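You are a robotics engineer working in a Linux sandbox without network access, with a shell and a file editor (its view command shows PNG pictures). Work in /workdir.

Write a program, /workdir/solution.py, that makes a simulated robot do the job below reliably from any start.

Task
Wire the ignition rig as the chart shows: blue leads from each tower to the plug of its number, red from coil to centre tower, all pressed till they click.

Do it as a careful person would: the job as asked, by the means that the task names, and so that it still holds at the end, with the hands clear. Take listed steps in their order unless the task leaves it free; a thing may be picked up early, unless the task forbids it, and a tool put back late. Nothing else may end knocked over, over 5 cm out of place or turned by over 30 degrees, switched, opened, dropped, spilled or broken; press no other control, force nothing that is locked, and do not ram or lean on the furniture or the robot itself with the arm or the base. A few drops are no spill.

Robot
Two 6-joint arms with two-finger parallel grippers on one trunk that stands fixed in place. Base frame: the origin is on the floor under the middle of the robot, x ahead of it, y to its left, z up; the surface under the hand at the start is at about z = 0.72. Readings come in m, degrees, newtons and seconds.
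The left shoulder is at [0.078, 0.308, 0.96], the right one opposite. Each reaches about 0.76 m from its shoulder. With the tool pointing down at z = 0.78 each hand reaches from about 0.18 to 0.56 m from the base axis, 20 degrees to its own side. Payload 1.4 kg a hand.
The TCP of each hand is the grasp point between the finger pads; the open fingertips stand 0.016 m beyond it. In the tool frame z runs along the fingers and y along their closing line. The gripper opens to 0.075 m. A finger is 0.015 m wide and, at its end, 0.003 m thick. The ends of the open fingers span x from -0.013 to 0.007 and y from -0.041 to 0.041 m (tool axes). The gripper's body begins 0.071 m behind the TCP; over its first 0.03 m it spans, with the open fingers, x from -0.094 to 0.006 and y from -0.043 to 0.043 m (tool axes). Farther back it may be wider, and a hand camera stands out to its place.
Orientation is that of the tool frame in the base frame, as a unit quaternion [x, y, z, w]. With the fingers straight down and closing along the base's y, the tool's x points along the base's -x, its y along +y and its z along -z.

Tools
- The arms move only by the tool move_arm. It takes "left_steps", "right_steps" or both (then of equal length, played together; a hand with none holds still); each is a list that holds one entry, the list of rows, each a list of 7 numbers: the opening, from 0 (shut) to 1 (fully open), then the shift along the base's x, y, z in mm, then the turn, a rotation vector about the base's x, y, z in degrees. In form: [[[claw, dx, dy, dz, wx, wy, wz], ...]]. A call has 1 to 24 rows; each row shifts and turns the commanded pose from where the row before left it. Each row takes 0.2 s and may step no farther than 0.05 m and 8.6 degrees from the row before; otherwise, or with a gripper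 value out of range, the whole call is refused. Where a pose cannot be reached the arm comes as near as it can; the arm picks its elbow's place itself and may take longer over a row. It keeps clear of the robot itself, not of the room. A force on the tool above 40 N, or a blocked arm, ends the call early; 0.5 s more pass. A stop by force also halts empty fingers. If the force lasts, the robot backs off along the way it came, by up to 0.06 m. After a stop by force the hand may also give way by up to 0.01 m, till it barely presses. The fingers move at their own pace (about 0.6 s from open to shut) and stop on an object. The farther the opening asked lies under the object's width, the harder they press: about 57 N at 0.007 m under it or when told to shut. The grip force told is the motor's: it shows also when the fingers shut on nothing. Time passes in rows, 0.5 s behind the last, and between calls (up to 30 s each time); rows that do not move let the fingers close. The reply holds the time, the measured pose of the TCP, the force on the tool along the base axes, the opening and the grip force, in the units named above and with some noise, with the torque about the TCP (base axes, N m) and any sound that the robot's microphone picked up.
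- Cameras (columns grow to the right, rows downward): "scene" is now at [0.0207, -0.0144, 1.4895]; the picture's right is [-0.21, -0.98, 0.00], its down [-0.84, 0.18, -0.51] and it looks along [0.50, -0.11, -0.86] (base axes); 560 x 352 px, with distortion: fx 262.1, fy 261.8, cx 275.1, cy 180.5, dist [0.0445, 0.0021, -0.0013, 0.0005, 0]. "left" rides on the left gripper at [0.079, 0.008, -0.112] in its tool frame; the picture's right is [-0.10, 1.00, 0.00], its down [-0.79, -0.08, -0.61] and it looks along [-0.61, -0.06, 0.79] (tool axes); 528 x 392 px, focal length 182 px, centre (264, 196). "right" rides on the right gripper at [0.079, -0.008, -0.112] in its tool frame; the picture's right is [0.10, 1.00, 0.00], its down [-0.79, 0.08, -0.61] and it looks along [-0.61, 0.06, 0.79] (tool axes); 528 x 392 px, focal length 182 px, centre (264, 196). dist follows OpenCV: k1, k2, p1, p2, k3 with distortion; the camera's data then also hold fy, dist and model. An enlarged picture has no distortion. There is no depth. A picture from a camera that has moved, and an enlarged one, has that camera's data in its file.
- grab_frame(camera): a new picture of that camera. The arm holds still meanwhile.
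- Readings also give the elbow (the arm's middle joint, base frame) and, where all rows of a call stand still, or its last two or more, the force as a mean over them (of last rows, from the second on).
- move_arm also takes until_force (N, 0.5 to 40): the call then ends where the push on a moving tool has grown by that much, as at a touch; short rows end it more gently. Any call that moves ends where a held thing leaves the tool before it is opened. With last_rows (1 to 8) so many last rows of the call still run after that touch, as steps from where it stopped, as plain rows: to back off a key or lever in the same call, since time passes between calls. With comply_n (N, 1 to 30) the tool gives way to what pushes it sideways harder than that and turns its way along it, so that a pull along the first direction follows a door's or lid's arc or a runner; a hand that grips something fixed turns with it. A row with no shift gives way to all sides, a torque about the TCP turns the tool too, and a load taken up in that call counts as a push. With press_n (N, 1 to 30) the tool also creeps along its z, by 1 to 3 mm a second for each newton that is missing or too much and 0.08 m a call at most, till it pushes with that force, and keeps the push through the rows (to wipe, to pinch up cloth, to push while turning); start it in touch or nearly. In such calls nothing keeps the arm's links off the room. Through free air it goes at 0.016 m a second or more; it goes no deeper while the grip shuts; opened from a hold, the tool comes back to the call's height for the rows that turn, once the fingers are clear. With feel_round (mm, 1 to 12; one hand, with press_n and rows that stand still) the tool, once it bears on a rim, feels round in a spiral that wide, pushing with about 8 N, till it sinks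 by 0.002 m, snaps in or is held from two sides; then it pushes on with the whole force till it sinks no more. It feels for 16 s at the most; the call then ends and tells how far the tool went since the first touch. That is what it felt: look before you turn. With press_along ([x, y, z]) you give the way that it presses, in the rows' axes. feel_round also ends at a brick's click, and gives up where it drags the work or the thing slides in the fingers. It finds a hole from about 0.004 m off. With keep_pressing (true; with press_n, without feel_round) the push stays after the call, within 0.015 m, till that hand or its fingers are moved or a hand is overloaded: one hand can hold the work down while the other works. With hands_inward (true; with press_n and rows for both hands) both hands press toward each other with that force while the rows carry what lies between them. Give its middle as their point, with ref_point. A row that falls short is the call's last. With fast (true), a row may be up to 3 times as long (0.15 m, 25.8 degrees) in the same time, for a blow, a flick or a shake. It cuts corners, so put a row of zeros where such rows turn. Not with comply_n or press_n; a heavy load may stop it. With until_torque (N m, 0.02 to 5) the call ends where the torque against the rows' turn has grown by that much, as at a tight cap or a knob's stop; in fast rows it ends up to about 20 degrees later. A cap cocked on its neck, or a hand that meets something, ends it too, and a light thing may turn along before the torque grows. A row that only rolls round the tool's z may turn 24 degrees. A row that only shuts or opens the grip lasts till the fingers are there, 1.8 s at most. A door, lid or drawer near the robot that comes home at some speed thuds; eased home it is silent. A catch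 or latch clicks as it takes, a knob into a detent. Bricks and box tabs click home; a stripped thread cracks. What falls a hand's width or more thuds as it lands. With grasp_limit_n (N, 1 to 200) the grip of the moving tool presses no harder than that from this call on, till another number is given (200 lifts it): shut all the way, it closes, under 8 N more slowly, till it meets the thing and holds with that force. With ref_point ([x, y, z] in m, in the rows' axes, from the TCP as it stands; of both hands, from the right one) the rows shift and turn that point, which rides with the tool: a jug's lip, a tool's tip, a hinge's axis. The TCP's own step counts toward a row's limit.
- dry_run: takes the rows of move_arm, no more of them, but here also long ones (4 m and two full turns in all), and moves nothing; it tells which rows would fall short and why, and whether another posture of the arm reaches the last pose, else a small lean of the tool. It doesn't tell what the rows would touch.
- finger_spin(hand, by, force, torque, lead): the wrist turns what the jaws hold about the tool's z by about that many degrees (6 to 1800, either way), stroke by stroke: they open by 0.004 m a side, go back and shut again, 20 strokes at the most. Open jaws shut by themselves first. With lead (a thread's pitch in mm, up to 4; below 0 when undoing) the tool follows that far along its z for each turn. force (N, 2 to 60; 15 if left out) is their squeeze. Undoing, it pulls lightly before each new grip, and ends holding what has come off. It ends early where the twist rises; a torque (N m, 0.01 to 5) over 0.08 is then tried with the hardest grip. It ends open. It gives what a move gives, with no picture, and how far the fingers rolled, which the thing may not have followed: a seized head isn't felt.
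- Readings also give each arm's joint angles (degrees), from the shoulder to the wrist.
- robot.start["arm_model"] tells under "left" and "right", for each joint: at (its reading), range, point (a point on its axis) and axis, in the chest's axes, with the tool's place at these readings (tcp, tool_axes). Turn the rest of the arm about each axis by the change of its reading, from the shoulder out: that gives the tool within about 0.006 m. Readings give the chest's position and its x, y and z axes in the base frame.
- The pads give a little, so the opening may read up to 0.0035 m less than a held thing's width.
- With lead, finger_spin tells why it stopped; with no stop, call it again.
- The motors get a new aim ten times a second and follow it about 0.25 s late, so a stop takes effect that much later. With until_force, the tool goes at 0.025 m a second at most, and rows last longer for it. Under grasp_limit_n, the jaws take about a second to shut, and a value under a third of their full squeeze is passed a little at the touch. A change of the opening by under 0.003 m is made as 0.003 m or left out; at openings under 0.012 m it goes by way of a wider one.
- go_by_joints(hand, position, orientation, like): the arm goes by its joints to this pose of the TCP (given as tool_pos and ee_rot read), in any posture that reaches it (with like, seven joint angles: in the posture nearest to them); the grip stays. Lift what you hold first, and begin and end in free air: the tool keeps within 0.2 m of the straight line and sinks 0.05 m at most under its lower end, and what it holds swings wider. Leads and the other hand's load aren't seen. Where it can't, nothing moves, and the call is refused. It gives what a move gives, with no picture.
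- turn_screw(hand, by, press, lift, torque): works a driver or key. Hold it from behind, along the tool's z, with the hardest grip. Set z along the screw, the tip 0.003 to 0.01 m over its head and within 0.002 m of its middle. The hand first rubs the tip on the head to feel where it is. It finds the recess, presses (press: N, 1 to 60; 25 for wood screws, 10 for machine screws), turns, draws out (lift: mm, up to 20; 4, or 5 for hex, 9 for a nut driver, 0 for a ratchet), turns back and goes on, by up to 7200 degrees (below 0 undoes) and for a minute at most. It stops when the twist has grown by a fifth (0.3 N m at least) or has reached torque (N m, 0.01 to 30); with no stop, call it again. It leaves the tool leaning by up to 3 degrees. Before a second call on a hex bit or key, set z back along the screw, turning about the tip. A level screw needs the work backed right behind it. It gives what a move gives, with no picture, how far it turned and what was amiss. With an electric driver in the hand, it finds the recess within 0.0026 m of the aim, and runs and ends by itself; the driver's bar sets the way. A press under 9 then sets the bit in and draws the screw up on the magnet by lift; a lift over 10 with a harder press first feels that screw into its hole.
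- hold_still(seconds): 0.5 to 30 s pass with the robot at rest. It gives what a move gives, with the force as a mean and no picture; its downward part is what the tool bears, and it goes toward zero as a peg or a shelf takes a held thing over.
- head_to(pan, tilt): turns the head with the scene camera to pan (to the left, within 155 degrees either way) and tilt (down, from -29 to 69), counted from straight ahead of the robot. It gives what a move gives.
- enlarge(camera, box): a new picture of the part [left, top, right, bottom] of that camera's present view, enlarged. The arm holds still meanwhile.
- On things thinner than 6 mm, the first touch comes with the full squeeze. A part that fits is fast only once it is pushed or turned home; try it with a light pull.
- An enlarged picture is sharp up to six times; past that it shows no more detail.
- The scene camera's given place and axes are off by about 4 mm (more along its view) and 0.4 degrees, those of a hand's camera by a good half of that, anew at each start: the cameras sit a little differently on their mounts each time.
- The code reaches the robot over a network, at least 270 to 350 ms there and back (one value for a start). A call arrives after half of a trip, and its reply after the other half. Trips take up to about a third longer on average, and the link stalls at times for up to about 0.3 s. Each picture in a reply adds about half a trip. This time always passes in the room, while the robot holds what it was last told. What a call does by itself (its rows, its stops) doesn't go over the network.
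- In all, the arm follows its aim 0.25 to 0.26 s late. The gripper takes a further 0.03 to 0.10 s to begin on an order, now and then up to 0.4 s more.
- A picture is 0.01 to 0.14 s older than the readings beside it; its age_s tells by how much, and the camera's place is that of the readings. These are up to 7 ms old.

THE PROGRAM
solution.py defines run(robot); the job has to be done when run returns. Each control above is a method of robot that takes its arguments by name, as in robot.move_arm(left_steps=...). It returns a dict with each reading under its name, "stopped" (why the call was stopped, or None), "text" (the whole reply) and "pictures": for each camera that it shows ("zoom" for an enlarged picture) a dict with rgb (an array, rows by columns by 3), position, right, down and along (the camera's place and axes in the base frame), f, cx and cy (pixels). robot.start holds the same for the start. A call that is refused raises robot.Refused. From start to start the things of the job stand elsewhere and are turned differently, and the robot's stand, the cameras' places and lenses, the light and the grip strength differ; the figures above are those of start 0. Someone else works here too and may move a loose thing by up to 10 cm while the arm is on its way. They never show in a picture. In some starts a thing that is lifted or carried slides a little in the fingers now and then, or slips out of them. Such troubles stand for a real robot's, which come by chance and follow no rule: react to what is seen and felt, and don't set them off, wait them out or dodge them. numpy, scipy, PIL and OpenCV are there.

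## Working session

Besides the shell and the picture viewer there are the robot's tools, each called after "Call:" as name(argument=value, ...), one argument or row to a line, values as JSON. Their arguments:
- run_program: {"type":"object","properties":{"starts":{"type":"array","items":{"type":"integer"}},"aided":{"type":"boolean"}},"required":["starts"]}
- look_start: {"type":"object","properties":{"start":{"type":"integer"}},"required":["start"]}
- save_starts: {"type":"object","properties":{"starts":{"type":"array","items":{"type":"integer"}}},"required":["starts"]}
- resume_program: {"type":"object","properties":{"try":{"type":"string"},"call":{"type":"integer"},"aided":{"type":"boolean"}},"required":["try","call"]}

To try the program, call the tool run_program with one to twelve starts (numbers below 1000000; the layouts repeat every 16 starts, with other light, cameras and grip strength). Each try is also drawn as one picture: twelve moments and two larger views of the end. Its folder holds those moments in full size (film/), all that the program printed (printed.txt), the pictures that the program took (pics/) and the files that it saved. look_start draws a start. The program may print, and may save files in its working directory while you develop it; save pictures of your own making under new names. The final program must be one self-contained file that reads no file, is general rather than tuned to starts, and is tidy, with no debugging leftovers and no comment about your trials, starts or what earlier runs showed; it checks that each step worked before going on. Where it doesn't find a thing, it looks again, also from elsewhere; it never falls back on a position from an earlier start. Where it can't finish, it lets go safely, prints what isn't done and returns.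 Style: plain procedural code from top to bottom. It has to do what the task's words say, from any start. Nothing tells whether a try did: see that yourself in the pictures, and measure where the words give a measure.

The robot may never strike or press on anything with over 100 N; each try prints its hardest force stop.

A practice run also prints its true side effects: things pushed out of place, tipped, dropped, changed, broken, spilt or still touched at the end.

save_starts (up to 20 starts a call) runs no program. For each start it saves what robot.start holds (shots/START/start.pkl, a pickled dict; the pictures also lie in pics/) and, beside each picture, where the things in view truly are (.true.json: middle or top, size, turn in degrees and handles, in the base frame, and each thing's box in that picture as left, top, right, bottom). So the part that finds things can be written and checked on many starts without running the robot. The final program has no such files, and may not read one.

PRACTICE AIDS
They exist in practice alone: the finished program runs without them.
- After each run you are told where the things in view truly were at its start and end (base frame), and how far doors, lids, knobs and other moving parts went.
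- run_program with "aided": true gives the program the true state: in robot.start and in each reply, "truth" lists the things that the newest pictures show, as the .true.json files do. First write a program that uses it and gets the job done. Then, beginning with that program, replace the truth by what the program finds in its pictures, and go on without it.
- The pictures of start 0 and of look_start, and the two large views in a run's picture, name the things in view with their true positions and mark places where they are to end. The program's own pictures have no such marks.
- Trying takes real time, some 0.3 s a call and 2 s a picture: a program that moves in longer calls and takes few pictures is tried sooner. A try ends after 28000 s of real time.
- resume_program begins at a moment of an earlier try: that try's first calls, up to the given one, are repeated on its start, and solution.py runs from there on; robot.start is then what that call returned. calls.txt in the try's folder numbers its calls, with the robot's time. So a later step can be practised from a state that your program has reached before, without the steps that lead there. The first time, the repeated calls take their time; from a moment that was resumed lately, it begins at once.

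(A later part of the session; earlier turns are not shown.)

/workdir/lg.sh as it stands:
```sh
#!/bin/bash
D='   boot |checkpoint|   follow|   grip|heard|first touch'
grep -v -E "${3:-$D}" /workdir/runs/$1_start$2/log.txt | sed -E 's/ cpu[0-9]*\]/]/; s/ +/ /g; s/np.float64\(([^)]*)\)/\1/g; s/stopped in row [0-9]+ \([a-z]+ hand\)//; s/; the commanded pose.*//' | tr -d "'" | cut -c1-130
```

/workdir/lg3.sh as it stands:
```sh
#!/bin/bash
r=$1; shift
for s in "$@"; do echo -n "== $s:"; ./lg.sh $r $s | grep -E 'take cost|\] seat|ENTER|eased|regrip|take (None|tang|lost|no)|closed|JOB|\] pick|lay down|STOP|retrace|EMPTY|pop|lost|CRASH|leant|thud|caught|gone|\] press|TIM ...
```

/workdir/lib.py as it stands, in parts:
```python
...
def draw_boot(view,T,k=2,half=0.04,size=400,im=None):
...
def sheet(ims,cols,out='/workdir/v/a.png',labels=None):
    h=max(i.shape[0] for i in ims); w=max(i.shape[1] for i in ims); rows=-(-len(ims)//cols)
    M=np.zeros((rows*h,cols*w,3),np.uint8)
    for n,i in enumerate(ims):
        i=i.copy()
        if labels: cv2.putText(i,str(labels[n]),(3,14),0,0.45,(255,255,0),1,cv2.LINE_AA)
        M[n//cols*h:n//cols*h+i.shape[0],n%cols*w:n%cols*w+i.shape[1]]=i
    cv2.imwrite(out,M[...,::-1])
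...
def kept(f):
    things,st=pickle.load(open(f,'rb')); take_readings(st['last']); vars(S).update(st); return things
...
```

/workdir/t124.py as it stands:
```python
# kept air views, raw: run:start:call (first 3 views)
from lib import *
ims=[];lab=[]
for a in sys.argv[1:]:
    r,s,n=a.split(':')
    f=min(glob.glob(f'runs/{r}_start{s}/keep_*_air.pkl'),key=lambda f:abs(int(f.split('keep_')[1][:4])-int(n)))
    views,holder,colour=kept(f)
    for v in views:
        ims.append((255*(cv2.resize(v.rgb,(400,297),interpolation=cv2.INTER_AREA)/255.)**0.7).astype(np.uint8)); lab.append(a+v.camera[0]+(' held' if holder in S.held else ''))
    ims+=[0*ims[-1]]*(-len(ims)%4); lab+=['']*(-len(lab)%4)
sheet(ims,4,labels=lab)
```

View /workdir/v/a.png

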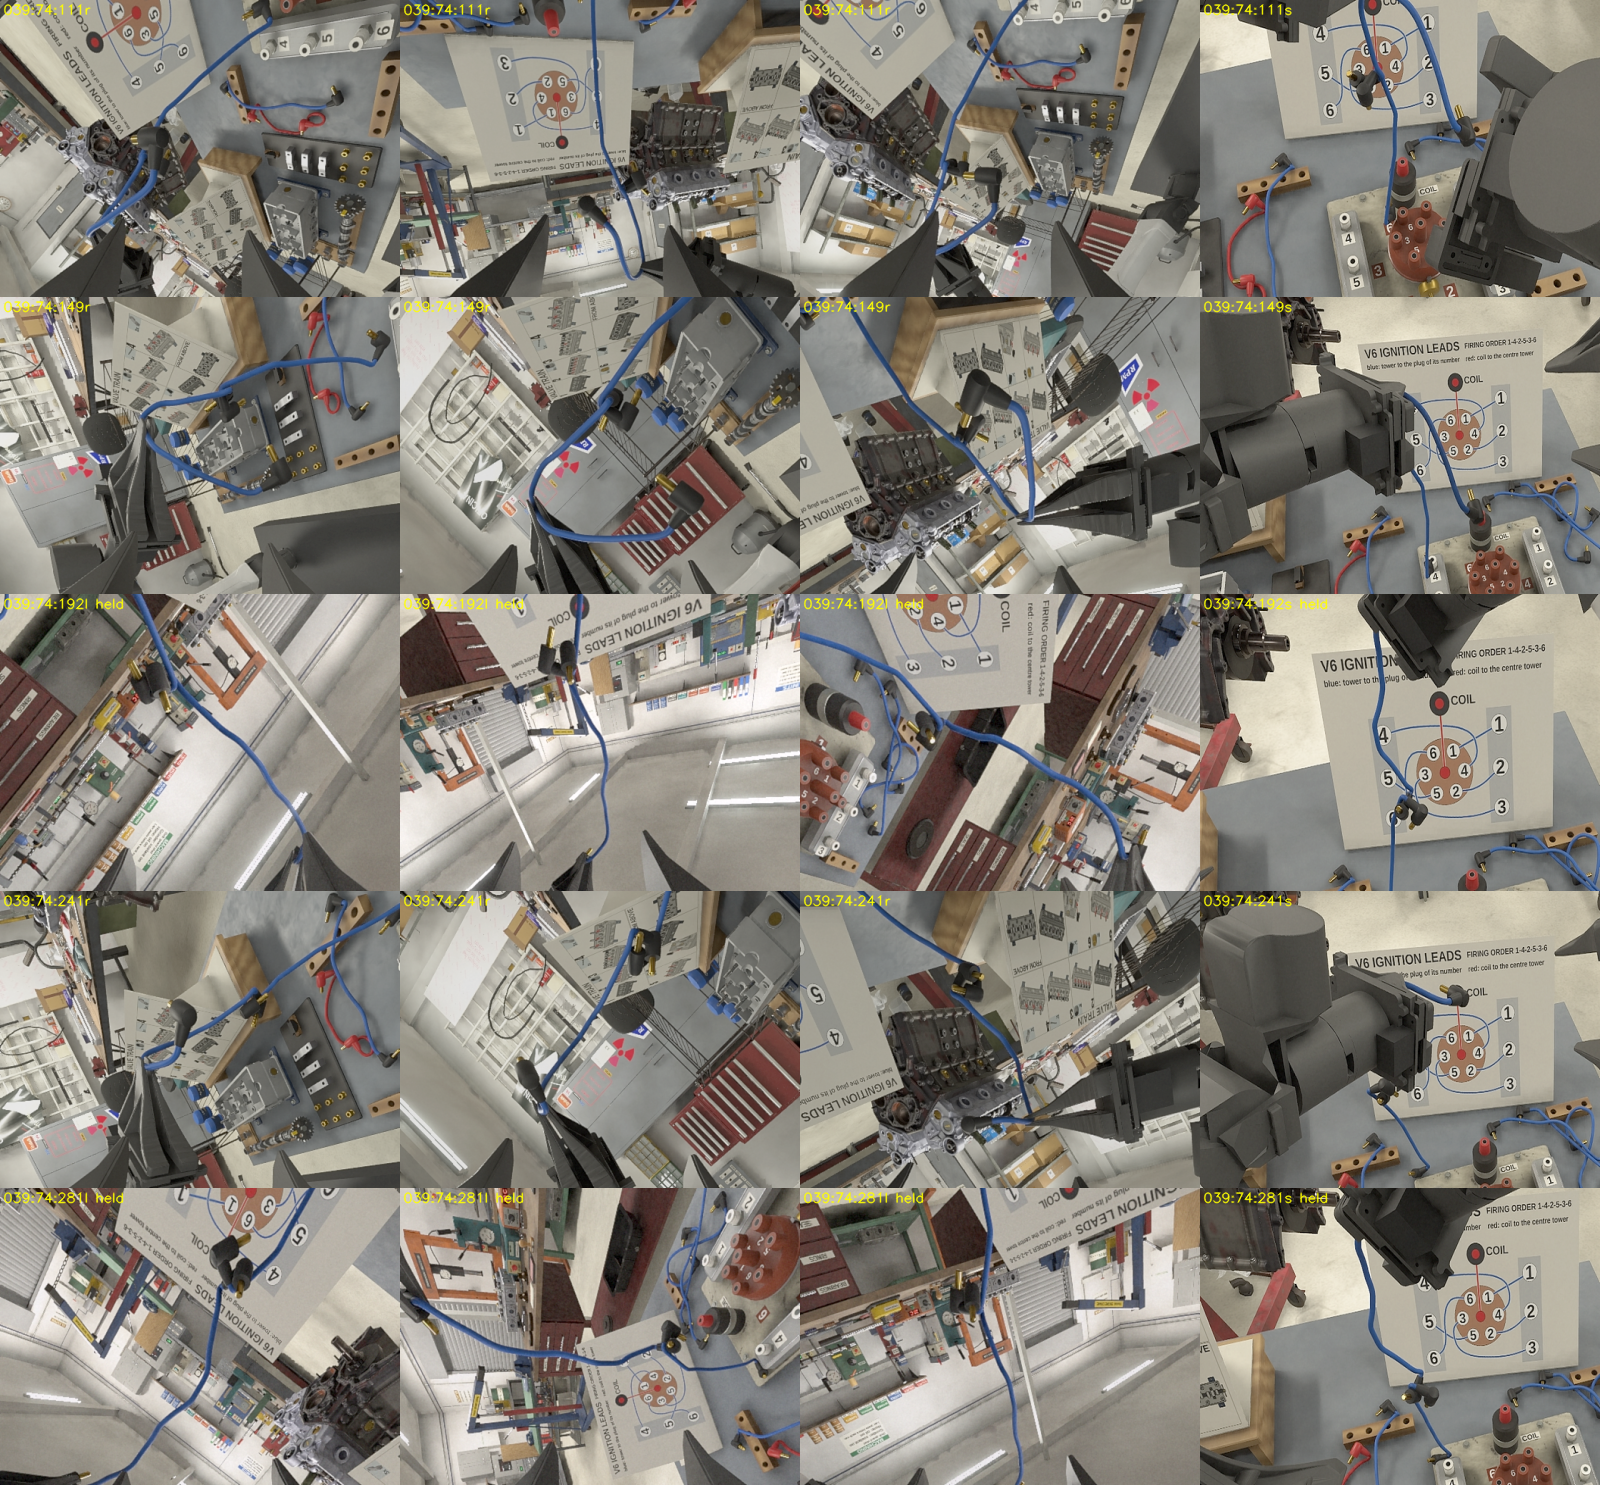

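```bash
cd /workdir && ./lg3.sh 039 76 77 82
```

```text
== 76: @71 pick R blue -1.2 [ 0.14 -0.04 0.81] @83 JOB1 t1.6  OK t0.1  OK @162 LT1 -60,40 2.0 l-48 ETeF p1.0 p0.7 p0.8 @246 RP1 -60,40 1.3 l-21 ETeF p0.6 caught 0.0102 caught 0.0099 @305 pick R blue 0.5 [ 0.09 -0.23 0.78] @315 JOB2 t0.7  OK t1.7  OK @386 RP2 -100,-80 2.8 l-47 ETeF p2.2 @422 LT2 -100,-80 1.8 l-31 ETeF p0.7 @475 pick R blue 1.1 [-0.1 0.02 0.74] @482 STOP  touch @484 JOB5 t4.3g t3.5g t0.4  OK t0.5  OK @571 RT5 -130,140 1.6 l50 ETeF p0.9 @605 LP5 -130,140 0.9 l-8 ETeF p0.3 @700 pick R blue 1.0 [ 0.11 -0.32 0.73] @710 JOB6 t0.2  OK t2.8  OK @782 RT6 -20,10 2.7 l-59 ETeT @819 LP6 -20,10 1.1 l18 EF FAILTF @833 LP6 60,10 5.2 l15 EF FAILTF @847 LP6 10,10 8.3 l13 ETeF p0.2 @899 pick L red 2.9 [0.13 0.34 0.74] @907 JOB, @927 take tangled lay @958 pick L blue 5.6 [0.05 0.22 0.73] @969 JOB3 t0.0  OK t4.4g @1030 take tangled lay @1060 pick R red 3.1 [ 0.16 -0.02 0.79] @1076 pick missed @1087 pick L red 0.2 [0.21 0.13 0.73] @1101 JOB, t1.2  retrace 150 154 t1.9 retrace 185 191 t2.3  OK @1234 take tangled lay @1266 pick R red 7.1 [-0.02 -0.25 0.8 ] @1276 JOB, t1.9  OK t2.2 closed 0.0 retrace 254 255 t3.9  OK @1380 Rcoil -50,-50 4.2 l-31 ET @1413 STOP : the held thing L the tooleF FAILTF @1416 lost R 0.0 t3.2g t2.7  OK @1458 Lcentre T-60,110 7.2 l-50 FAILFF @1462 Lcoil -120,60 10.4 l-50 ETeT @1481 Rcentre T-120,60 6.4 l42 ETeF p0.7 caught 0.0096 caught 0.0084 p0.1 top gone [-0.29] FAILTF u u u @1554 STOP  52 N @1556 STOP  49 N closed 0.0 u u u closed 0.0 u u u  @1598 STOP  touch retrace 23 52 retrace 0 52 take lost EMPTY T1 @1613 JOB1 u u u  t4.9 t6.8 t5.0  OK @1702 RP1 -20,-10 4.7 l8 ETeT @1722 regrip L T 1.9 [-119 9 -18.] [20 30.] [-0.7 0.3 -0.6] closed 0.0143 closed 0.0062 closed 0.0146 closed 0.0149 closed 0.0149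  @1798 regripped [ -2 -18 -3.] 0.0096 @1798 regrip L T 0.8 [ -2 -18 -3.] [30 30.] [-0.8 0 -0.6] closed 0.0059  @1831 regripped [ 35 -37 -8.] 0.0093 @1832 LT1 -30,-10 1.6 l35 ETeF p1.1 @1864 STOP  41 N p0.8 @1906 pick L blue 0.8 [0.15 0.17 0.74] @1918 JOB3 t5.0 t0.7  OK t6.1 t4.3  OK @2010 LT3 0,-20 5.0 l75 @2014 RP3 10,-10 5.1 l-41 ETeF p0.6 @2051 regrip L T 1.1 [79 0 1.] [20 20.] [-0.8 0 -0.6] closed 0.0059  @2085 regripped [ 40 -17 -3.] 0.0099 @2086 LT3 10,-10 1.4 l40 ETeF p0.7 @2170 pick R blue 3.5 [ 0.18 -0.15 0.74] @2180 JOB4 t2.0  OK t4.3  OK @2252 LP4 20,-60 7.0 l61 ETeF p1.1 @2292 regrip R T 1.3 [ 81 -11 -8.] [ 0 30.] [-0.5 -0.2 -0.9] closed 0.0053 @2320 STOP : the held thing L the tool  @2325 regripped [ 7 -27 -2.] 0.0102 @2326 RT4 20,-60 1.6 l7 ETeF p0.3 @2406 pick L red 4.8 [0.06 0.44 0.79] @2411 pick missed @2447 pick L red 10.9 [0.18 0.39 0.76] @2456 pick missed @2481 JOB None TIME
== 77: @56 pick R blue -0.8 [ 0.03 -0.17 0.74] @69 JOB1 t2.1 closed 0.01 OK t0.6  OK @142 RP1 -20,-30 1.7 l-40 ETeF p0.8 @178 LT1 -20,-30 1.2 l49 EF FAILTF @242 LT1 10,-30 5.0 l42 ETeF p1.6 @298 pick R blue -0.5 [-0.04 -0.15 0.8 ] @311 JOB2 t0.3  OK t1.0  OK @386 LT2 -150,20 3.0 l-32 ETeF ETeT @481 RP2 -150,20 2.7 l-32 ETeT @518 pick L blue -0.0 [-0.16 0.17 0.75] @530 JOB5 t4.5g t3.9  OK t1.0 closed 0.015 closed 0.01 OK @629 RT5 -130,160 4.5 l80 @632 LP5 -140,130 4.9 l-1 ETeT @666 regrip R T 1.2 [91 -6 -6.] [10 20.] [-0.9 0.4 -0.2] closed 0.006 closed 0.0 closed 0.0 closed 0.0 u u u  t4.9 t4.2 closed 0.01 OK @801 LP5 -130,130 6.6 l-8 ETeT @817 regrip R T 1.3 [-79 -7 3.] [ 0 20.] [-0.5 -0.2 -0.9] closed 0.006  @852 regripped [-10 -31 0.] 0.0102 @854 RT5 -130,120 2.2 l-10 ETeF p0.5 top gone [ 0.07 -0.02] FAILTF u u u  @940 STOP  40 N retrace 226 640 tinf t4.0  OK @977 LP5 -130,150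 8.8 l-38 ETeF p1.0 @1017 regrip R T 1.1 [80 12 10.] [40 0.] [-0.9 0.4 0.3] closed 0.0156 closed 0.0152 closed 0.014 @1046 regripped [88 10 12.] 0.0098 @1046 regrip R T 0.8 [88 10 12.] [40 0.] [-1 0 -0.2] closed 0.006  @1078 regripped [43 12 3.] 0.0096 @1080 RT5 -130,150 3.0 l43 ETeF p1.0 @1146 pick R blue -0.8 [ 0.01 -0.3 0.73] @1154 JOB6 t3.2g t4.9  OK @1208 regrip L F 1.6 [-101 -7 10.] [-10 20.] [-0.2 -0.9 0.3] closed 0.006  @1243 regripped [ -2 -12 13.] 0.0088 t10.8g tinf t10.3 t12.2g t8.8 t10.8 t8.4   OK @1355 RT6 -20,20 1.5 l42 ETeF ET @1437 STOP  40 NeF @1448 STOP  40 N FAILTF @1454 LP6 70,-10 8.4 l-2 EF FAILTF @1506 LP6 -30,50 11.4 l0 EF FAILTF @1568 LP6 -110,80 14.4 l2 EF FAILTF @1630 LP6 20,50 17.4 l3 ETeF p0.2 @1663 regrip R T 1.0 [ 92 -6 -13.] [20 20.] [-0.2 0.8 -0.6] closed 0.006 closed 0.008 closed 0.0088  @1714 regripped [ 1 -36 14.] 0.0076 @1716 RT6 20,50 3.4 l1 ETeF p0.3 @1787 pick L red 3.2 [0 0.35 0.74] @1794 STOP  touch @1796 JOB, t4.0   OK t2.9  OK @1883 Lcentre T40,40 3.9 l59 ET @1930 STOP  54 NeF FAILTF @1933 lost L 0.0038 @1938 STOP : the held thing L the tool retrace 196 456 take lost @1963 pick R red -2.0 [ 0.07 -0.01 0.87] @1973 JOB, t3.1g t0.5 closed 0.01 OK t6.4 t9.4 t4.4g t9.3g t8.4g t8.4  OK @2107 Lcoil -130,-20 5.4 l-51 FAILFF @2107 Rcoil -70,0 9.5 l18 FAILFF @2107 Lcentre T-140,-80 12.3 l-51 FAILFF @2107 Rcoil 10,90 15.0 l18 FAILFF @2107 Rcentre T-100,-10 16.8 l18 FAILFF leanR18 leanR20 @2112 regrip R F 1.2 [ 18 -30 -4.] [-10 20.] [-0.3 0.4 -0.9] closed 0.006  @2141 regripped [-13 -23 5.] 0.0104 t1.7 closed 0.01 OK @2175 Lcentre T-40,-30 13.1 l47 ETeT @2221 Rcoil -40,-30 6.8 l-13 EF FAILTF @2243 Rcoil -40,30 8.6 l-2 ETeF p.5 @2281 STOP  40 N p.5 p.5 @2322 STOP  42 N u u u  FAILTF @2349 regrip R T 0.8 [ 32 -20 -3.] [-20 20.] [-0.5 -0.6 -0.6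] closed 0.006  @2383 regripped [-22 -31 4.] 0.0108 @2384 Rcoil -40,-30 9.7 l-22 ETeF p.9 @2414 STOP  42 N p.6 p.5 @2452 STOP  43 N u u u  FAILTF @2478 Rcoil -40,-90 11.5 l-21 @2480 regrip R T 0.5 [-20 -13 5.] [-20 20.] [-0.5 -0.2 -0.9] closed 0.006  @2515 regripped [-19 -21 6.] 0.0106 @2516 Rcoil -40,-60 8.3 l-19 EF FAILTF @2538 Rcoil -40,0 10.4 l-16 ETeF p.5 @2591 pick L blue 2.2 [0.19 0.26 0.75] @2601 JOB3 t3.1g t2.0  OK t0.5  OK @2682 LT3 10,0 0.9 l38 ETeF p0.7 TIME
== 82: @66 pick L blue 0.1 [0.03 0.22 0.77] @76 JOB1 t0.0  OK t0.8  OK @146 LT1 -50,40 1.4 l-39 ETeF p0.5 @180 RP1 -50,40 0.9 l2 ETeF p0.2 @248 pick L blue 0.0 [0.14 0.24 0.75] @262 JOB2 t1.0  OK t0.2  OK @341 LT2 -150,-100 2.8 l-31 ETeT @359 RP2 -150,-100 2.5 l-40 ETeF p0.9 @435 pick L blue 1.4 [0.09 0.33 0.73] @443 JOB5 lay @476 pick L red -0.0 [-0.03 0.11 0.81] @486 JOB, t2.9  OK t3.7g t0.8  OK @565 Rcoil -50,-50 2.9 l-55 ETeF p.1 @601 Lcentre T-50,-50 1.9 l39 EF FAILTF @619 Lcentre T10,-50 6.0 l42 ETeT @673 pick L blue -1.8 [0.03 0.26 0.75] @685 JOB5 t4.2g t2.7  OK t2.1  OK @764 LP5 -130,160 4.0 l-54 ET @794 STOP : the arm was blockedeF p1.0 @818 RT5 -130,160 3.2 l66 @820 RT5 -130,140 2.0 l60 ET @833 STOP : the arm was blockedeF p1.1 @884 pick R blue 3.8 [ 0.05 -0.25 0.77] @897 JOB6 t1.5  OK t3.3  OK @972 RT6 -90,-10 4.6 l-41 EF FAILTF @990 LP6 -110,80 6.6 l-44 EF FAILTF @1007 RP6 50,20 9.9 l-38 @1016 regrip R F 1.7 [-44 14 -2.] [10 20.] [-0.5 0.6 -0.6] @1034 regripped [-44 14 -3.] 0.0102 t0.2  OK @1062 RP6 50,20 6.6 l-44 EF FAILTF lay @1128 pick R blue 3.5 [ 0.12 -0.24 0.73] @1141 JOB6 t4.3g t1.0  OK t1.6g t0.0  OK @1230 RP6 50,110 4.7 l10 ETeT @1248 LT6 50,110 3.0 l18 EF FAILTF @1264 LT6 10,110 8.4 l11 ETeF p0.5 @1365 pick R blue 16.9 [ 0.17 -0.11 0.73] @1375 JOB3 t1.4 retrace 343 346 t10.0 t10.5 t6.3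 retrace 320 324 t4.9 closed 0.0 retrace 434 437 t5.7 closed 0.0228 closed 0.016 closed 0.0153 closed 0.0146 retrace 545 546 t10.1 t7.4  OK @1585 regrip L F 1.5 [-80 -1 7.] [10 20.] [-0.6 -0.7 0.3] closed 0.0071 closed 0.0133 @1633 regripped [28 -5 -5.] 0.0088 @1647 take tangled lay @1677 pick L blue 0.6 [0.17 0.33 0.76] @1691 JOB3 t1.1  OK t1.7g t0.1  OK @1776 LT3 20,0 0.8 l17 ETeT @1795 RP3 20,0 0.7 l16 ETeF p0.3 @1852 pick L blue 0.0 [0.16 0.32 0.75] @1862 JOB4 t0.7  OK t6.3 t6.1g t5.7  OK @1956 LP4 -150,-30 3.3 l-63 ET @1968 STOP  40 NeF p1.2 @1996 RT4 -150,-30 1.6 l11 EF FAILTF @2023 RT4 -150,-20 6.3 l1 ETeT
```

```bash
cd /workdir && ./lg.sh 039 77 'checkpoint|   follow|   grip' | awk -F'[][ ]' '$2>=2243 && $2<=2345' | cut -c1-110;  ./lg.sh 039 77 'checkpoint|   follow|   grip' | awk -F'[][ ]' '$2>=2545 && $2<=2580' | cut -c1-110
```

```text
[2243 4023s] seat right coil {left: -40.0, right: 30.0} cost 8.6 [ -2. -21. 5.]
[2246 4026s] hover [-0.3 0.5 -0.3] [12. 4. 2.] q3 54
[2247 4026s] pin [-2.5 0.7 19.3] read [-1.6 -0.4 21. ] 0.71 0.94
[2249 4027s] pin [ 2. 0.7 14.7] read [ 1.9 0.9 12.5] 0.72 0.91
[2251 4029s] pin [0.5 0.5 7. ] read [-0.1 0. 8.3] 0.66 0.92
[2254 4034s] land u -5.9 v 0.4 z -9.6 0.45 brass 0.0 [ 1.4 0.5 -9.5] cover 0
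[2254 4034s] ENTER True
[2255 4036s] push 11 [ 0.1 -0.1 -4.7] [-8. -2. 10.]
[2256 4039s] push 15 [-0.5 -0.4 -7.3] [ 2. 2. 22.]
[2257 4042s] push 19 [-2.2 -1.1 -9.8] [-3. -1. 24.]
[2258 4045s] push 22 [ -3. -1.7 -13.6] [-2. 0. 26.]
[2259 4046s] eased False [ 2.1 0.9 -16. ] [-9. -2. 12.]
[2261 4050s] press coil 0.5
[2266 4054s] top [0.34 0.45] [-8.2 -4.1 14. ]
[2269 4056s] top [0.42 0.47] [3.7 1.4 9.4]
[2272 4058s] top [0.34 0.42] [-0.6 -0.2 4.8]
[2274 4062s] push 6 [ 0.1 0.2 -0.2] [-1. -1. 8.]
[2275 4064s] push 11 [-1.8 -0.4 -1.8] [ 2. 1. 14.]
[2276 4067s] push 15 [-2.3 -1.4 -3.2] [ 1. 0. 20.]
[2277 4069s] push 19 [-4.2 -3.4 -6. ] [ 1. 1. 23.]
[2278 4072s] push 22 [-5.4 -4.1 -8.7] [ 2. 2. 27.]
[2279 4075s] push 25 [ -6.9 -3.8 -12.7] [ 2. 1. 30.]
[2280 4078s] push 28 [ -7.7 -3.7 -14.4] [ 4. 3. 36.]
[2281 4079s] STOP : the force on the tool passed its limit at 40 N (the readings are fro
[2281 4079s] push 31 [-1.5 -0.9 -3.3] [-0. -0. 15.]
[2283 4082s] press coil 0.5
[2287 4085s] top [0.32 0.4 ] [-3.6 -0.6 16.1]
[2290 4087s] top [0.34 0.44] [ 1.8 2. 11.3]
[2293 4089s] top [0.22 0.4 ] [ 1.2 -0. 5.2]
[2295 4093s] push 6 [-0.2 -0.2 -0.6] [-2. 1. 10.]
[2296 4094s] push 11 [-0.8 -0.7 -1.7] [ 1. 1. 16.]
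[2297 4097s] push 15 [-1.5 -0.3 -3.1] [-4. -1. 20.]
[2298 4100s] push 19 [-3.7 -1.1 -5.7] [ 2. 0. 24.]
[2299 4103s] push 22 [ -6. -1.4 -10.2] [-3. -1. 25.]
[2300 4105s] push 25 [ -6.5 -2.7 -12.3] [ 3. 2. 33.]
[2301 4108s] push 28 [ -7.4 -2.5 -13.6] [ 4. 2. 40.]
[2303 4112s] press coil 0.5
[2307 4115s] top [0.35 0.45] [-5.4 -0.3 14.9]
[2310 4117s] top [0.4 0.44] [ 2.5 1.3 10.3]
[2313 4119s] top [0.33 0.38] [1.8 0.4 5.1]
[2315 4123s] push 6 [-0.3 0.1 -0.9] [-10. -3. 6.]
[2316 4124s] push 11 [-0.9 -0.5 -2.4] [ 1. 0. 15.]
[2317 4127s] push 15 [-1.3 0.2 -3.7] [-5. -2. 18.]
[2318 4130s] push 19 [-3.9 -0.3 -6.1] [ 1. 0. 23.]
[2319 4133s] push 22 [-5.2 -1.2 -8.8] [ 2. 1. 27.]
[2320 4135s] push 25 [ -6.3 -1.9 -12.6] [ 3. 2. 31.]
[2321 4138s] push 28 [ -7.1 -1.4 -13.9] [ 5. 1. 37.]
[2322 4139s] STOP : the force on the tool passed its limit at 42 N (the readings are fro
[2322 4139s] push 31 [-1.5 1.2 -2.7] [-0. 0. 15.]
[2327 4144s] swung 160
[2329 4147s] swung 0
[2330 4147s] seated [0.39]
[2332 4149s] seated [0.35]
[2335 4152s] seated [0.37]
[2341 4159s] closed 0.0106
[2342 4160s] pull 0 -13.3 [8. 6. 1.] 0.0106
[2343 4162s] pull 4 -12.5 [-10. -7. -7.] 0.0106
[2344 4163s] pull 8 -11.1 [ 1. 1. -9.] 0.0106
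[2345 4164s] pull 12 -5.4 [ -3. 0. -11.] 0.0106
[2545 4452s] pin [-0.5 0.8 11.9] read [-0.7 -0.4 11.1] 0.68 0.94
[2548 4457s] land u -4.8 v 0.1 z -7.5 0.46 brass 0.0 [ 0.3 -0.9 -7.5] cover 0
[2548 4457s] ENTER True
[2549 4459s] push 11 [ 0.4 -0.5 -4.3] [-3. 0. 10.]
[2550 4462s] push 15 [ 0.2 -0.7 -7.2] [ 3. 1. 19.]
[2551 4465s] push 19 [ -1.6 -1.7 -10.2] [-0. 1. 23.]
[2552 4468s] push 22 [ -2.4 -2.3 -13.8] [-2. -1. 26.]
[2553 4470s] eased False [ 1.4 1.1 -13.3] [ 3. -0. 13.]
[2555 4473s] press coil 0.5
[2560 4478s] top [0.39 0.38] [-9.3 -3.1 14.7]
[2563 4480s] top [0.46 0.31] [1.2 0.4 5.1]
[2565 4484s] push 6 [-0.6 0.4 -0.5] [-2. -1. 7.]
[2566 4486s] push 11 [-1.9 -0.8 -2.1] [-4. -1. 11.]
[2567 4488s] push 15 [-2.6 -0.9 -5.8] [-2. -0. 13.]
[2568 4491s] {heard: snap}
[2568 4491s] push 19 [-3.5 -1.6 -9.7] [-4. 0. 19.]
[2580 4514s] inspect [150, 294, 288, 288, 306, 294, 0, 204, 294, 294] [] {p1: -29, t1: 39, t2: -150, p2: 14, p
```

```bash
cd /workdir && cat > t125.py <<'E'
# hand keeps in a call range with the fitted boot: run:start:from:to[:step]
from lib import *
ims=[];lab=[]
for a in sys.argv[1:]:
    r,s,lo,hi,*st=a.split(':')
    fs=[f for f in sorted(glob.glob(f'runs/{r}_start{s}/keep_*_hand.pkl')+glob.glob(f'runs/{r}_start{s}/keep_*_pin.pkl')) if int(lo)<=int(f.split('keep_')[1][:4])<=int(hi)][::int(st[0]) if st else 1]
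    for f in fs:
        th=kept(f); views=th[0] if isinstance(th[0],list) else [th[0]]
        for v in views[:int(os.environ.get('N',2))]:
            ims.append(draw_boot(v,th[1],half=float(os.environ.get('H',0.04)),size=260)); lab.append(s+':'+f.split('keep_')[1][:4]+v.camera[0])
sheet(ims,6,labels=lab)
E
python3 t125.py 039:77:2251:2335 039:77:2548:2565
```

```text
(no output)
```

View /workdir/v/a.png

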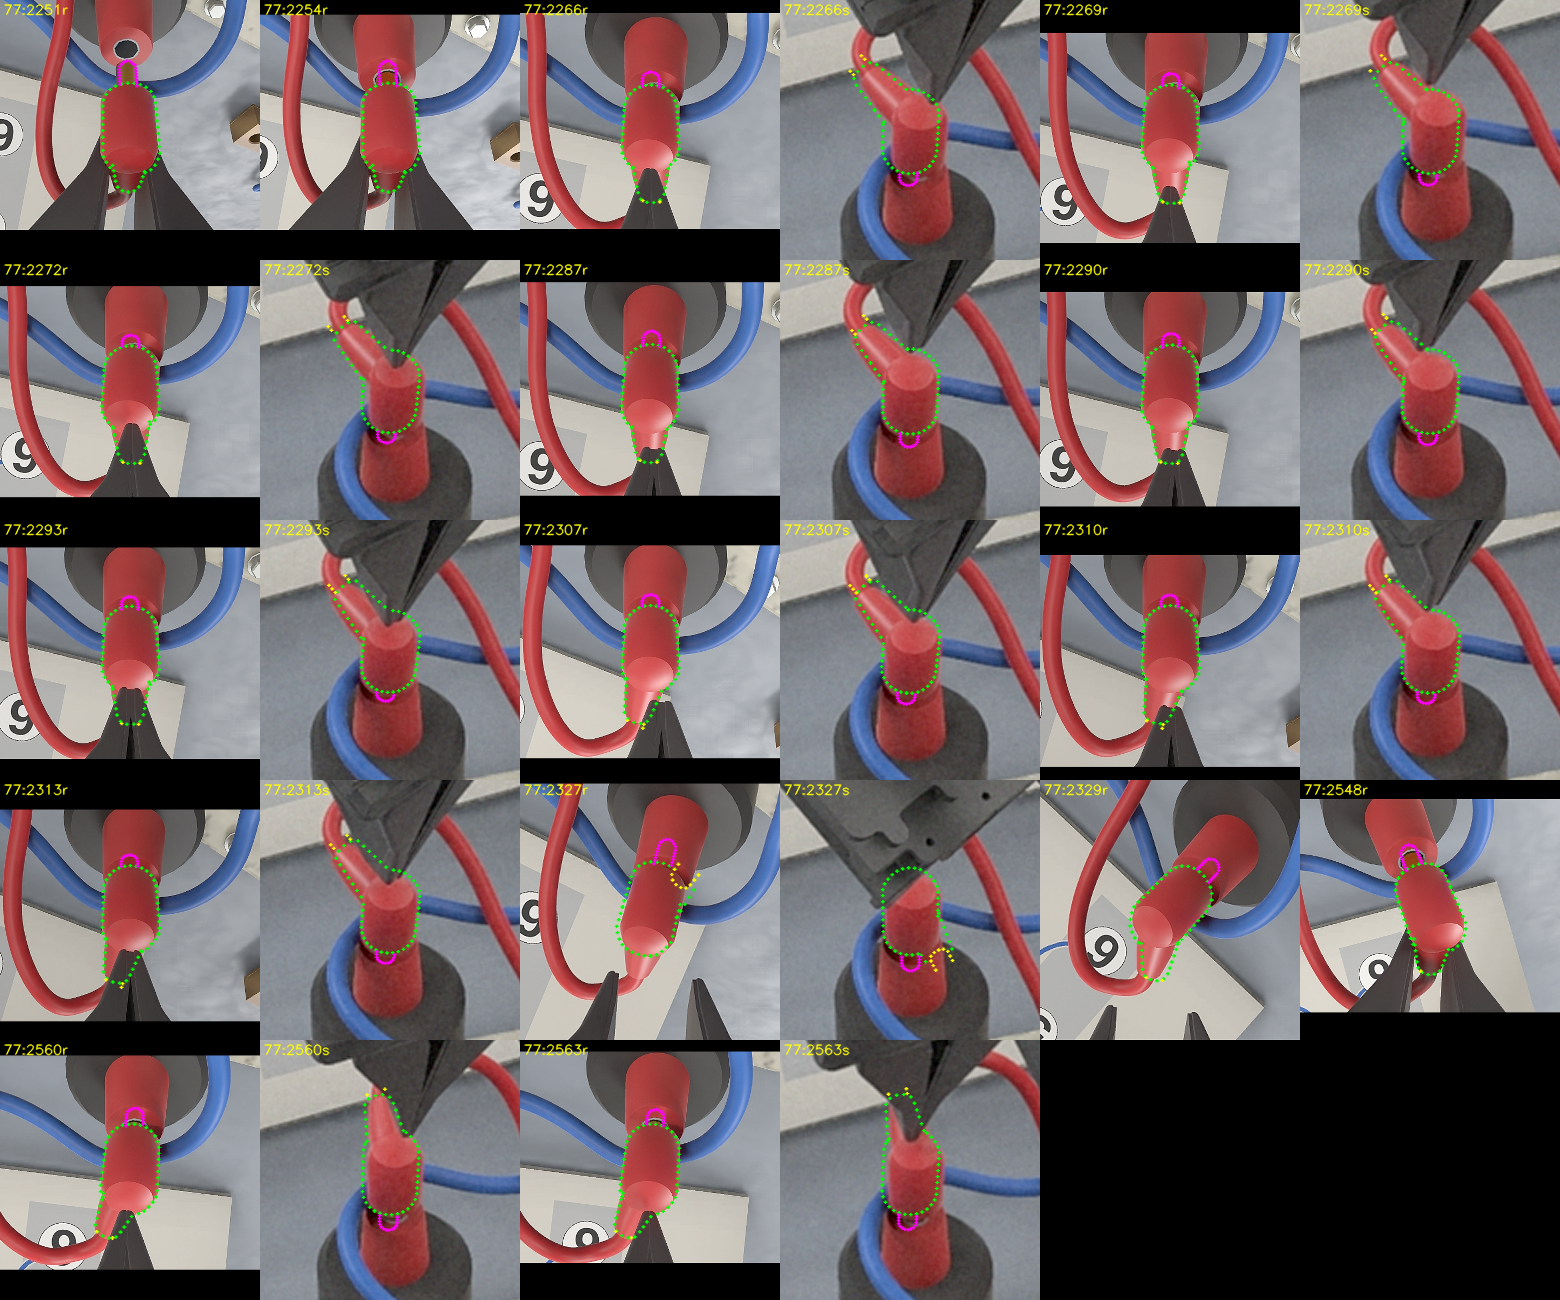

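```bash
cd /workdir && for s in 82 76; do echo == $s; ./lg.sh 039 $s 'checkpoint|   follow|   grip' | grep -E -B2 'thud|lay down|clatter|heard: [^sp]' | cut -c1-120; done; ls runs/039_start82 | grep -v -E 'keep|ck_'; grep -c . runs/039_start82/calls.txt
```

```text
== 82
[435 813s] pick left blue 1.4 [0.09 0.33 0.73]
[443 826s] JOB ((tower 5, plug 5), blue)
[446 849s] {heard: thud}
--
[455 862s] in the way 0.138
[455 862s] take in the way
[457 875s] lay down left [0.07 0.23 0.78] 16.0 88.0 0.033
--
[884 1706s] pick right blue 3.8 [ 0.05 -0.25 0.77]
[897 1728s] JOB ((tower 6, plug 6), blue)
[900 1752s] {heard: thud, thud}
--
[1007 1943s] seat right plug 6 {left: 50.0, right: 20.0} cost 9.9 [-38. 14. -0.]
[1010 1943s] both anew
[1011 1946s] {heard: thud}
--
[1082 2084s] pull 0 -0.8 [0. 2. 4.] 0.0102
[1086 2087s] seat failed True False [array([ 2., 2., -4.]), array([-1., -0., -2.])]
[1087 2090s] {heard: thud}
[1089 2095s] lay down right [ 0.08 -0.21 0.78] 59.0 70.0 0.032
--
[1585 3254s] take None
[1585 3254s] regrip left False cost 1.5 [-80. -1. 7.] [10. 20.] [-0.6 -0.7 0.3]
[1598 3273s] {heard: thud}
--
[1647 3345s] scan [(0.78, 216), (0.78, 234)] [216, 240] tangled
[1647 3345s] take tangled
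[1648 3359s] lay down left [0.06 0.24 0.78] 1.0 12.0 0.03
[1666 3398s] options [-0.04 -0.26] []
[1670 3412s] {heard: thud, thud}
== 76
[927 1780s] scan [] [114] tangled
[927 1780s] take tangled
[928 1798s] lay down left [0.06 0.22 0.78] 9.0 40.0 0.033
--
[1030 2024s] scan [(0.85, 288)] [264] tangled
[1030 2024s] take tangled
[1031 2038s] lay down right [ 0.05 -0.21 0.77] 22.0 62.0 0.03
--
[1234 2465s] scan [] [312] tangled
[1234 2465s] take tangled
[1236 2486s] lay down right [ 0.05 -0.2 0.77] 73.0 77.0 0.029
--
[1599 3185s] retrace 0 52
[1600 3186s] take lost
[1603 3195s] {heard: pop, thud, thud, thud}
calls.txt
film
film.png
log.txt
pics
printed.txt
solution.py
2050
```

```bash
cd /workdir && cat > t126.py <<'E'
# patch views over time: run:start[:from:to]
from lib import *
ims=[];lab=[]
for a in sys.argv[1:]:
    r,s,*rg=a.split(':')
    for f in sorted(glob.glob(f'runs/{r}_start{s}/keep_*_patch.pkl')):
        n=int(f.split('keep_')[1][:4])
        if rg and not int(rg[0])<=n<=int(rg[1]): continue
        v,seen=kept(f)
        ims.append((255*(cv2.resize(v.rgb,None,fx=float(os.environ.get('K',0.9)),fy=float(os.environ.get('K',0.9)),interpolation=cv2.INTER_AREA)/255.)**0.7).astype(np.uint8)); lab.append(f'{s}:{n}')
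sheet(ims,3,labels=lab)
E
python3 t126.py 039:82
```

```text
(no output)
```

View /workdir/v/a.png

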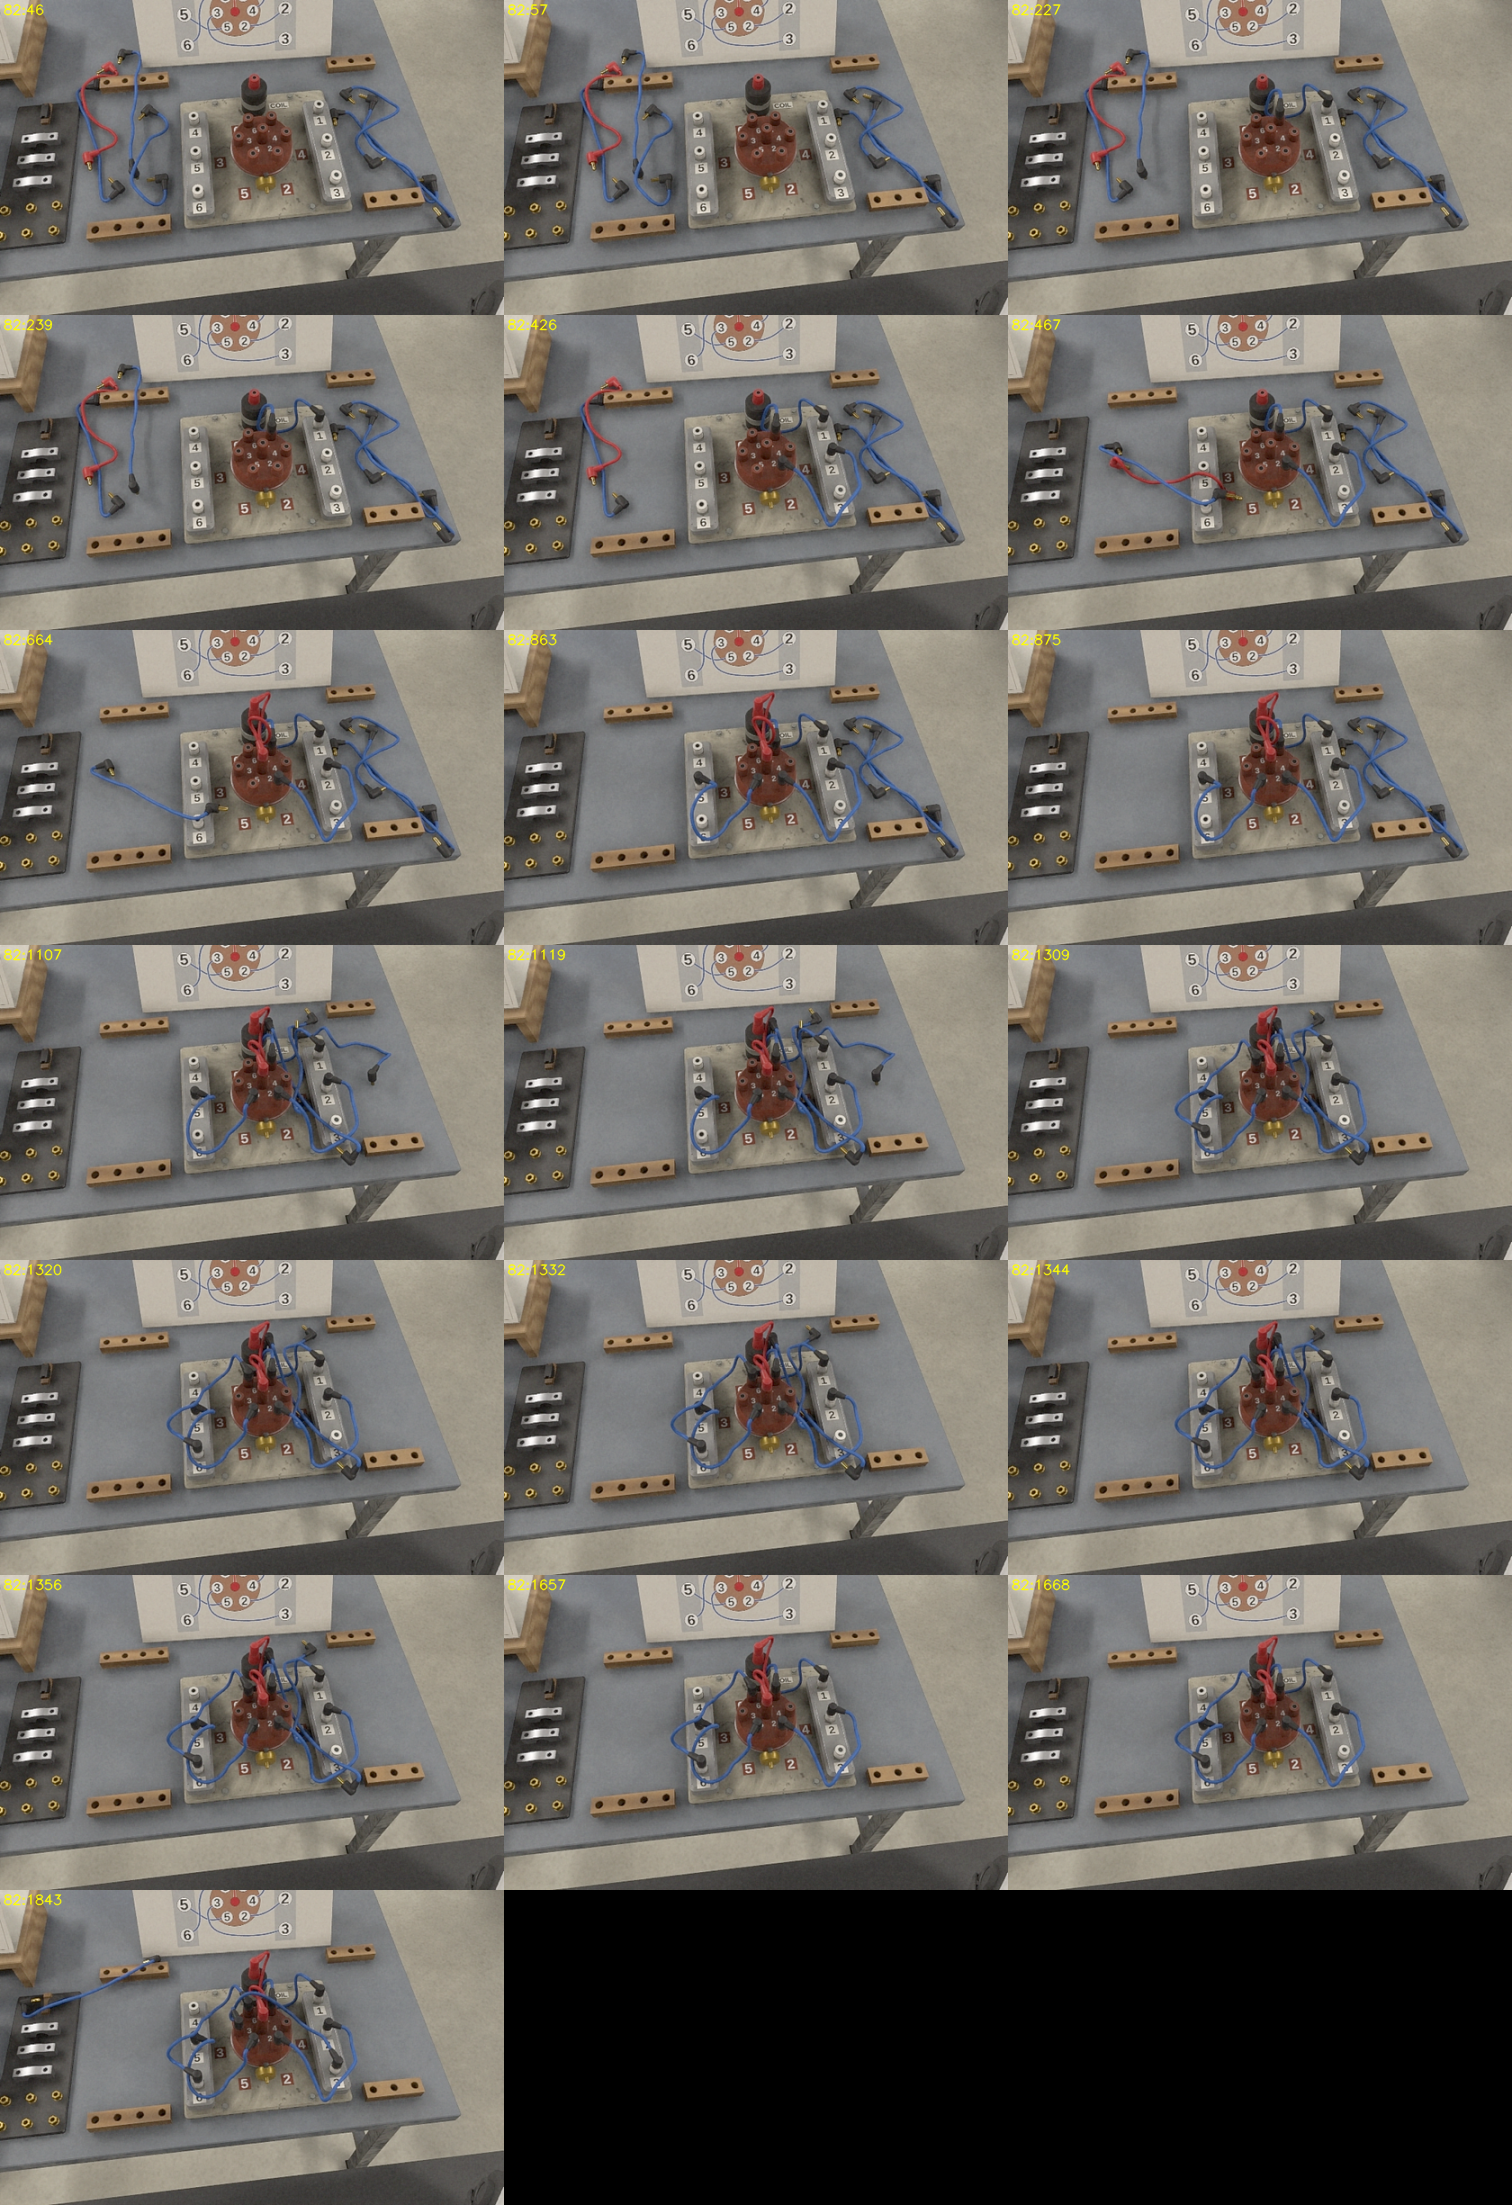

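```bash
cd /workdir && python3 t124.py 039:82:1384 039:82:1640 039:82:1647 && cp v/a.png v/b.png; ./lg.sh 039 76 'checkpoint|   follow' | awk -F'[][ ]' '$2>=1500 && $2<=1614' | cut -c1-120 | grep -v -E 'push|   top|seated'; ls runs/039_start76/pics | awk -F_ '$1>=1585 && $1<=1612' | grep png | tr '\n' ' '; sed -n 1595,1606p runs/039_start76/calls.txt | cut -c1-150
```

```text
[1500 3023s] pin [-0.8 0.7 8.6] read [-0.1 -1.4 8.7] 0.66 0.67
[1503 3028s] land u -3.2 v 2.0 z -5.5 0.47 brass 1.0 [-1. 4.7 -7.8] cover 0
[1503 3028s] ENTER True
[1508 3042s] eased False [ 1. 3.9 -7.7] [3. 4. 2.]
[1509 3043s] press centre tower 0.7
[1510 3044s] caught 0.0096
[1513 3048s] caught 0.0084
[1518 3056s] top [-0.16] [-0.1 0.7 17.3]
[1520 3058s] top [-0.19] [ 1.6 1.5 10.2]
[1522 3060s] top [-0.16] [-0.9 -0.9 4.9]
[1528 3072s] press centre tower 0.1
[1531 3074s] top gone [-0.29]
[1532 3076s] seat failed True False []
[1536 3088s] swung 90
[1542 3104s] swung 10
[1554 3116s] STOP : the force on the tool passed its limit at 52 N (the readings are fro
[1556 3119s] STOP : the force on the tool passed its limit at 49 N (the readings are fro
[1557 3120s] closed 0.0
[1561 3125s] swung 140
[1565 3129s] closed 0.0
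[1572 3147s] swung 10
[1587 3162s] closed 0.0102
[1588 3164s] pull 0 -13.8 [-6. 7. 1.] 0.0102
[1589 3165s] pull 4 -11.8 [-2. 2. -3.] 0.0102
[1590 3167s] pull 8 -10.1 [ 1. 1. -8.] 0.0102
[1591 3169s] pull 12 -7.9 [ -6. 10. -16.] 0.0102
[1592 3170s] pull 16 -5.5 [ 1. 3. -20.] 0.0102
[1593 3172s] pull 20 -2.1 [ -4. 8. -26.] 0.0102
[1594 3174s] pull 24 0.5 [ 1. 0. -31.] 0.0102
[1595 3175s] {heard: pop}
[1595 3175s] pull 28 87.7 [ -1. -2. -11.] 0.0102
[1597 3177s] grip left [0.78] [-0.9 0.6 -0.2] [ 6. -4. -1.]
[1598 3183s] STOP : the force on the tool changed by as much as was asked; the commanded
[1598 3183s] retrace 23 52
[1599 3185s] retrace 0 52
[1600 3186s] take lost
[1603 3195s] {heard: pop, thud, thud, thud}
[1613 3212s] holes tower 1 [0.46 0.53 0.56 0.59 0.6 ]
[1613 3212s] EMPTY tower 1
[1613 3212s] inspect [168, 108, 216, 294, 306, 204, 288] [] {p1: 80, p2: -84, t2: -60, t5: 135, p5: -125, t6: 59, p6: -2
[1613 3212s] JOB ((tower 1, plug 1), blue)
1592_zoom.png 1594_zoom.png 1596_zoom.png 1605_zoom.png 1610_zoom.png 1595 3175.1 s move_arm
1596 3176.6 s move_arm
1597 3176.9 s enlarge
1598 3183.1 s move_arm
1599 3184.9 s move_arm
1600 3186.1 s move_arm
1601 3187.3 s move_arm
1602 3189.0 s move_arm
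1603 3194.6 s move_arm
1604 3196.1 s move_arm
1605 3196.5 s enlarge
1606 3201.3 s move_arm
```

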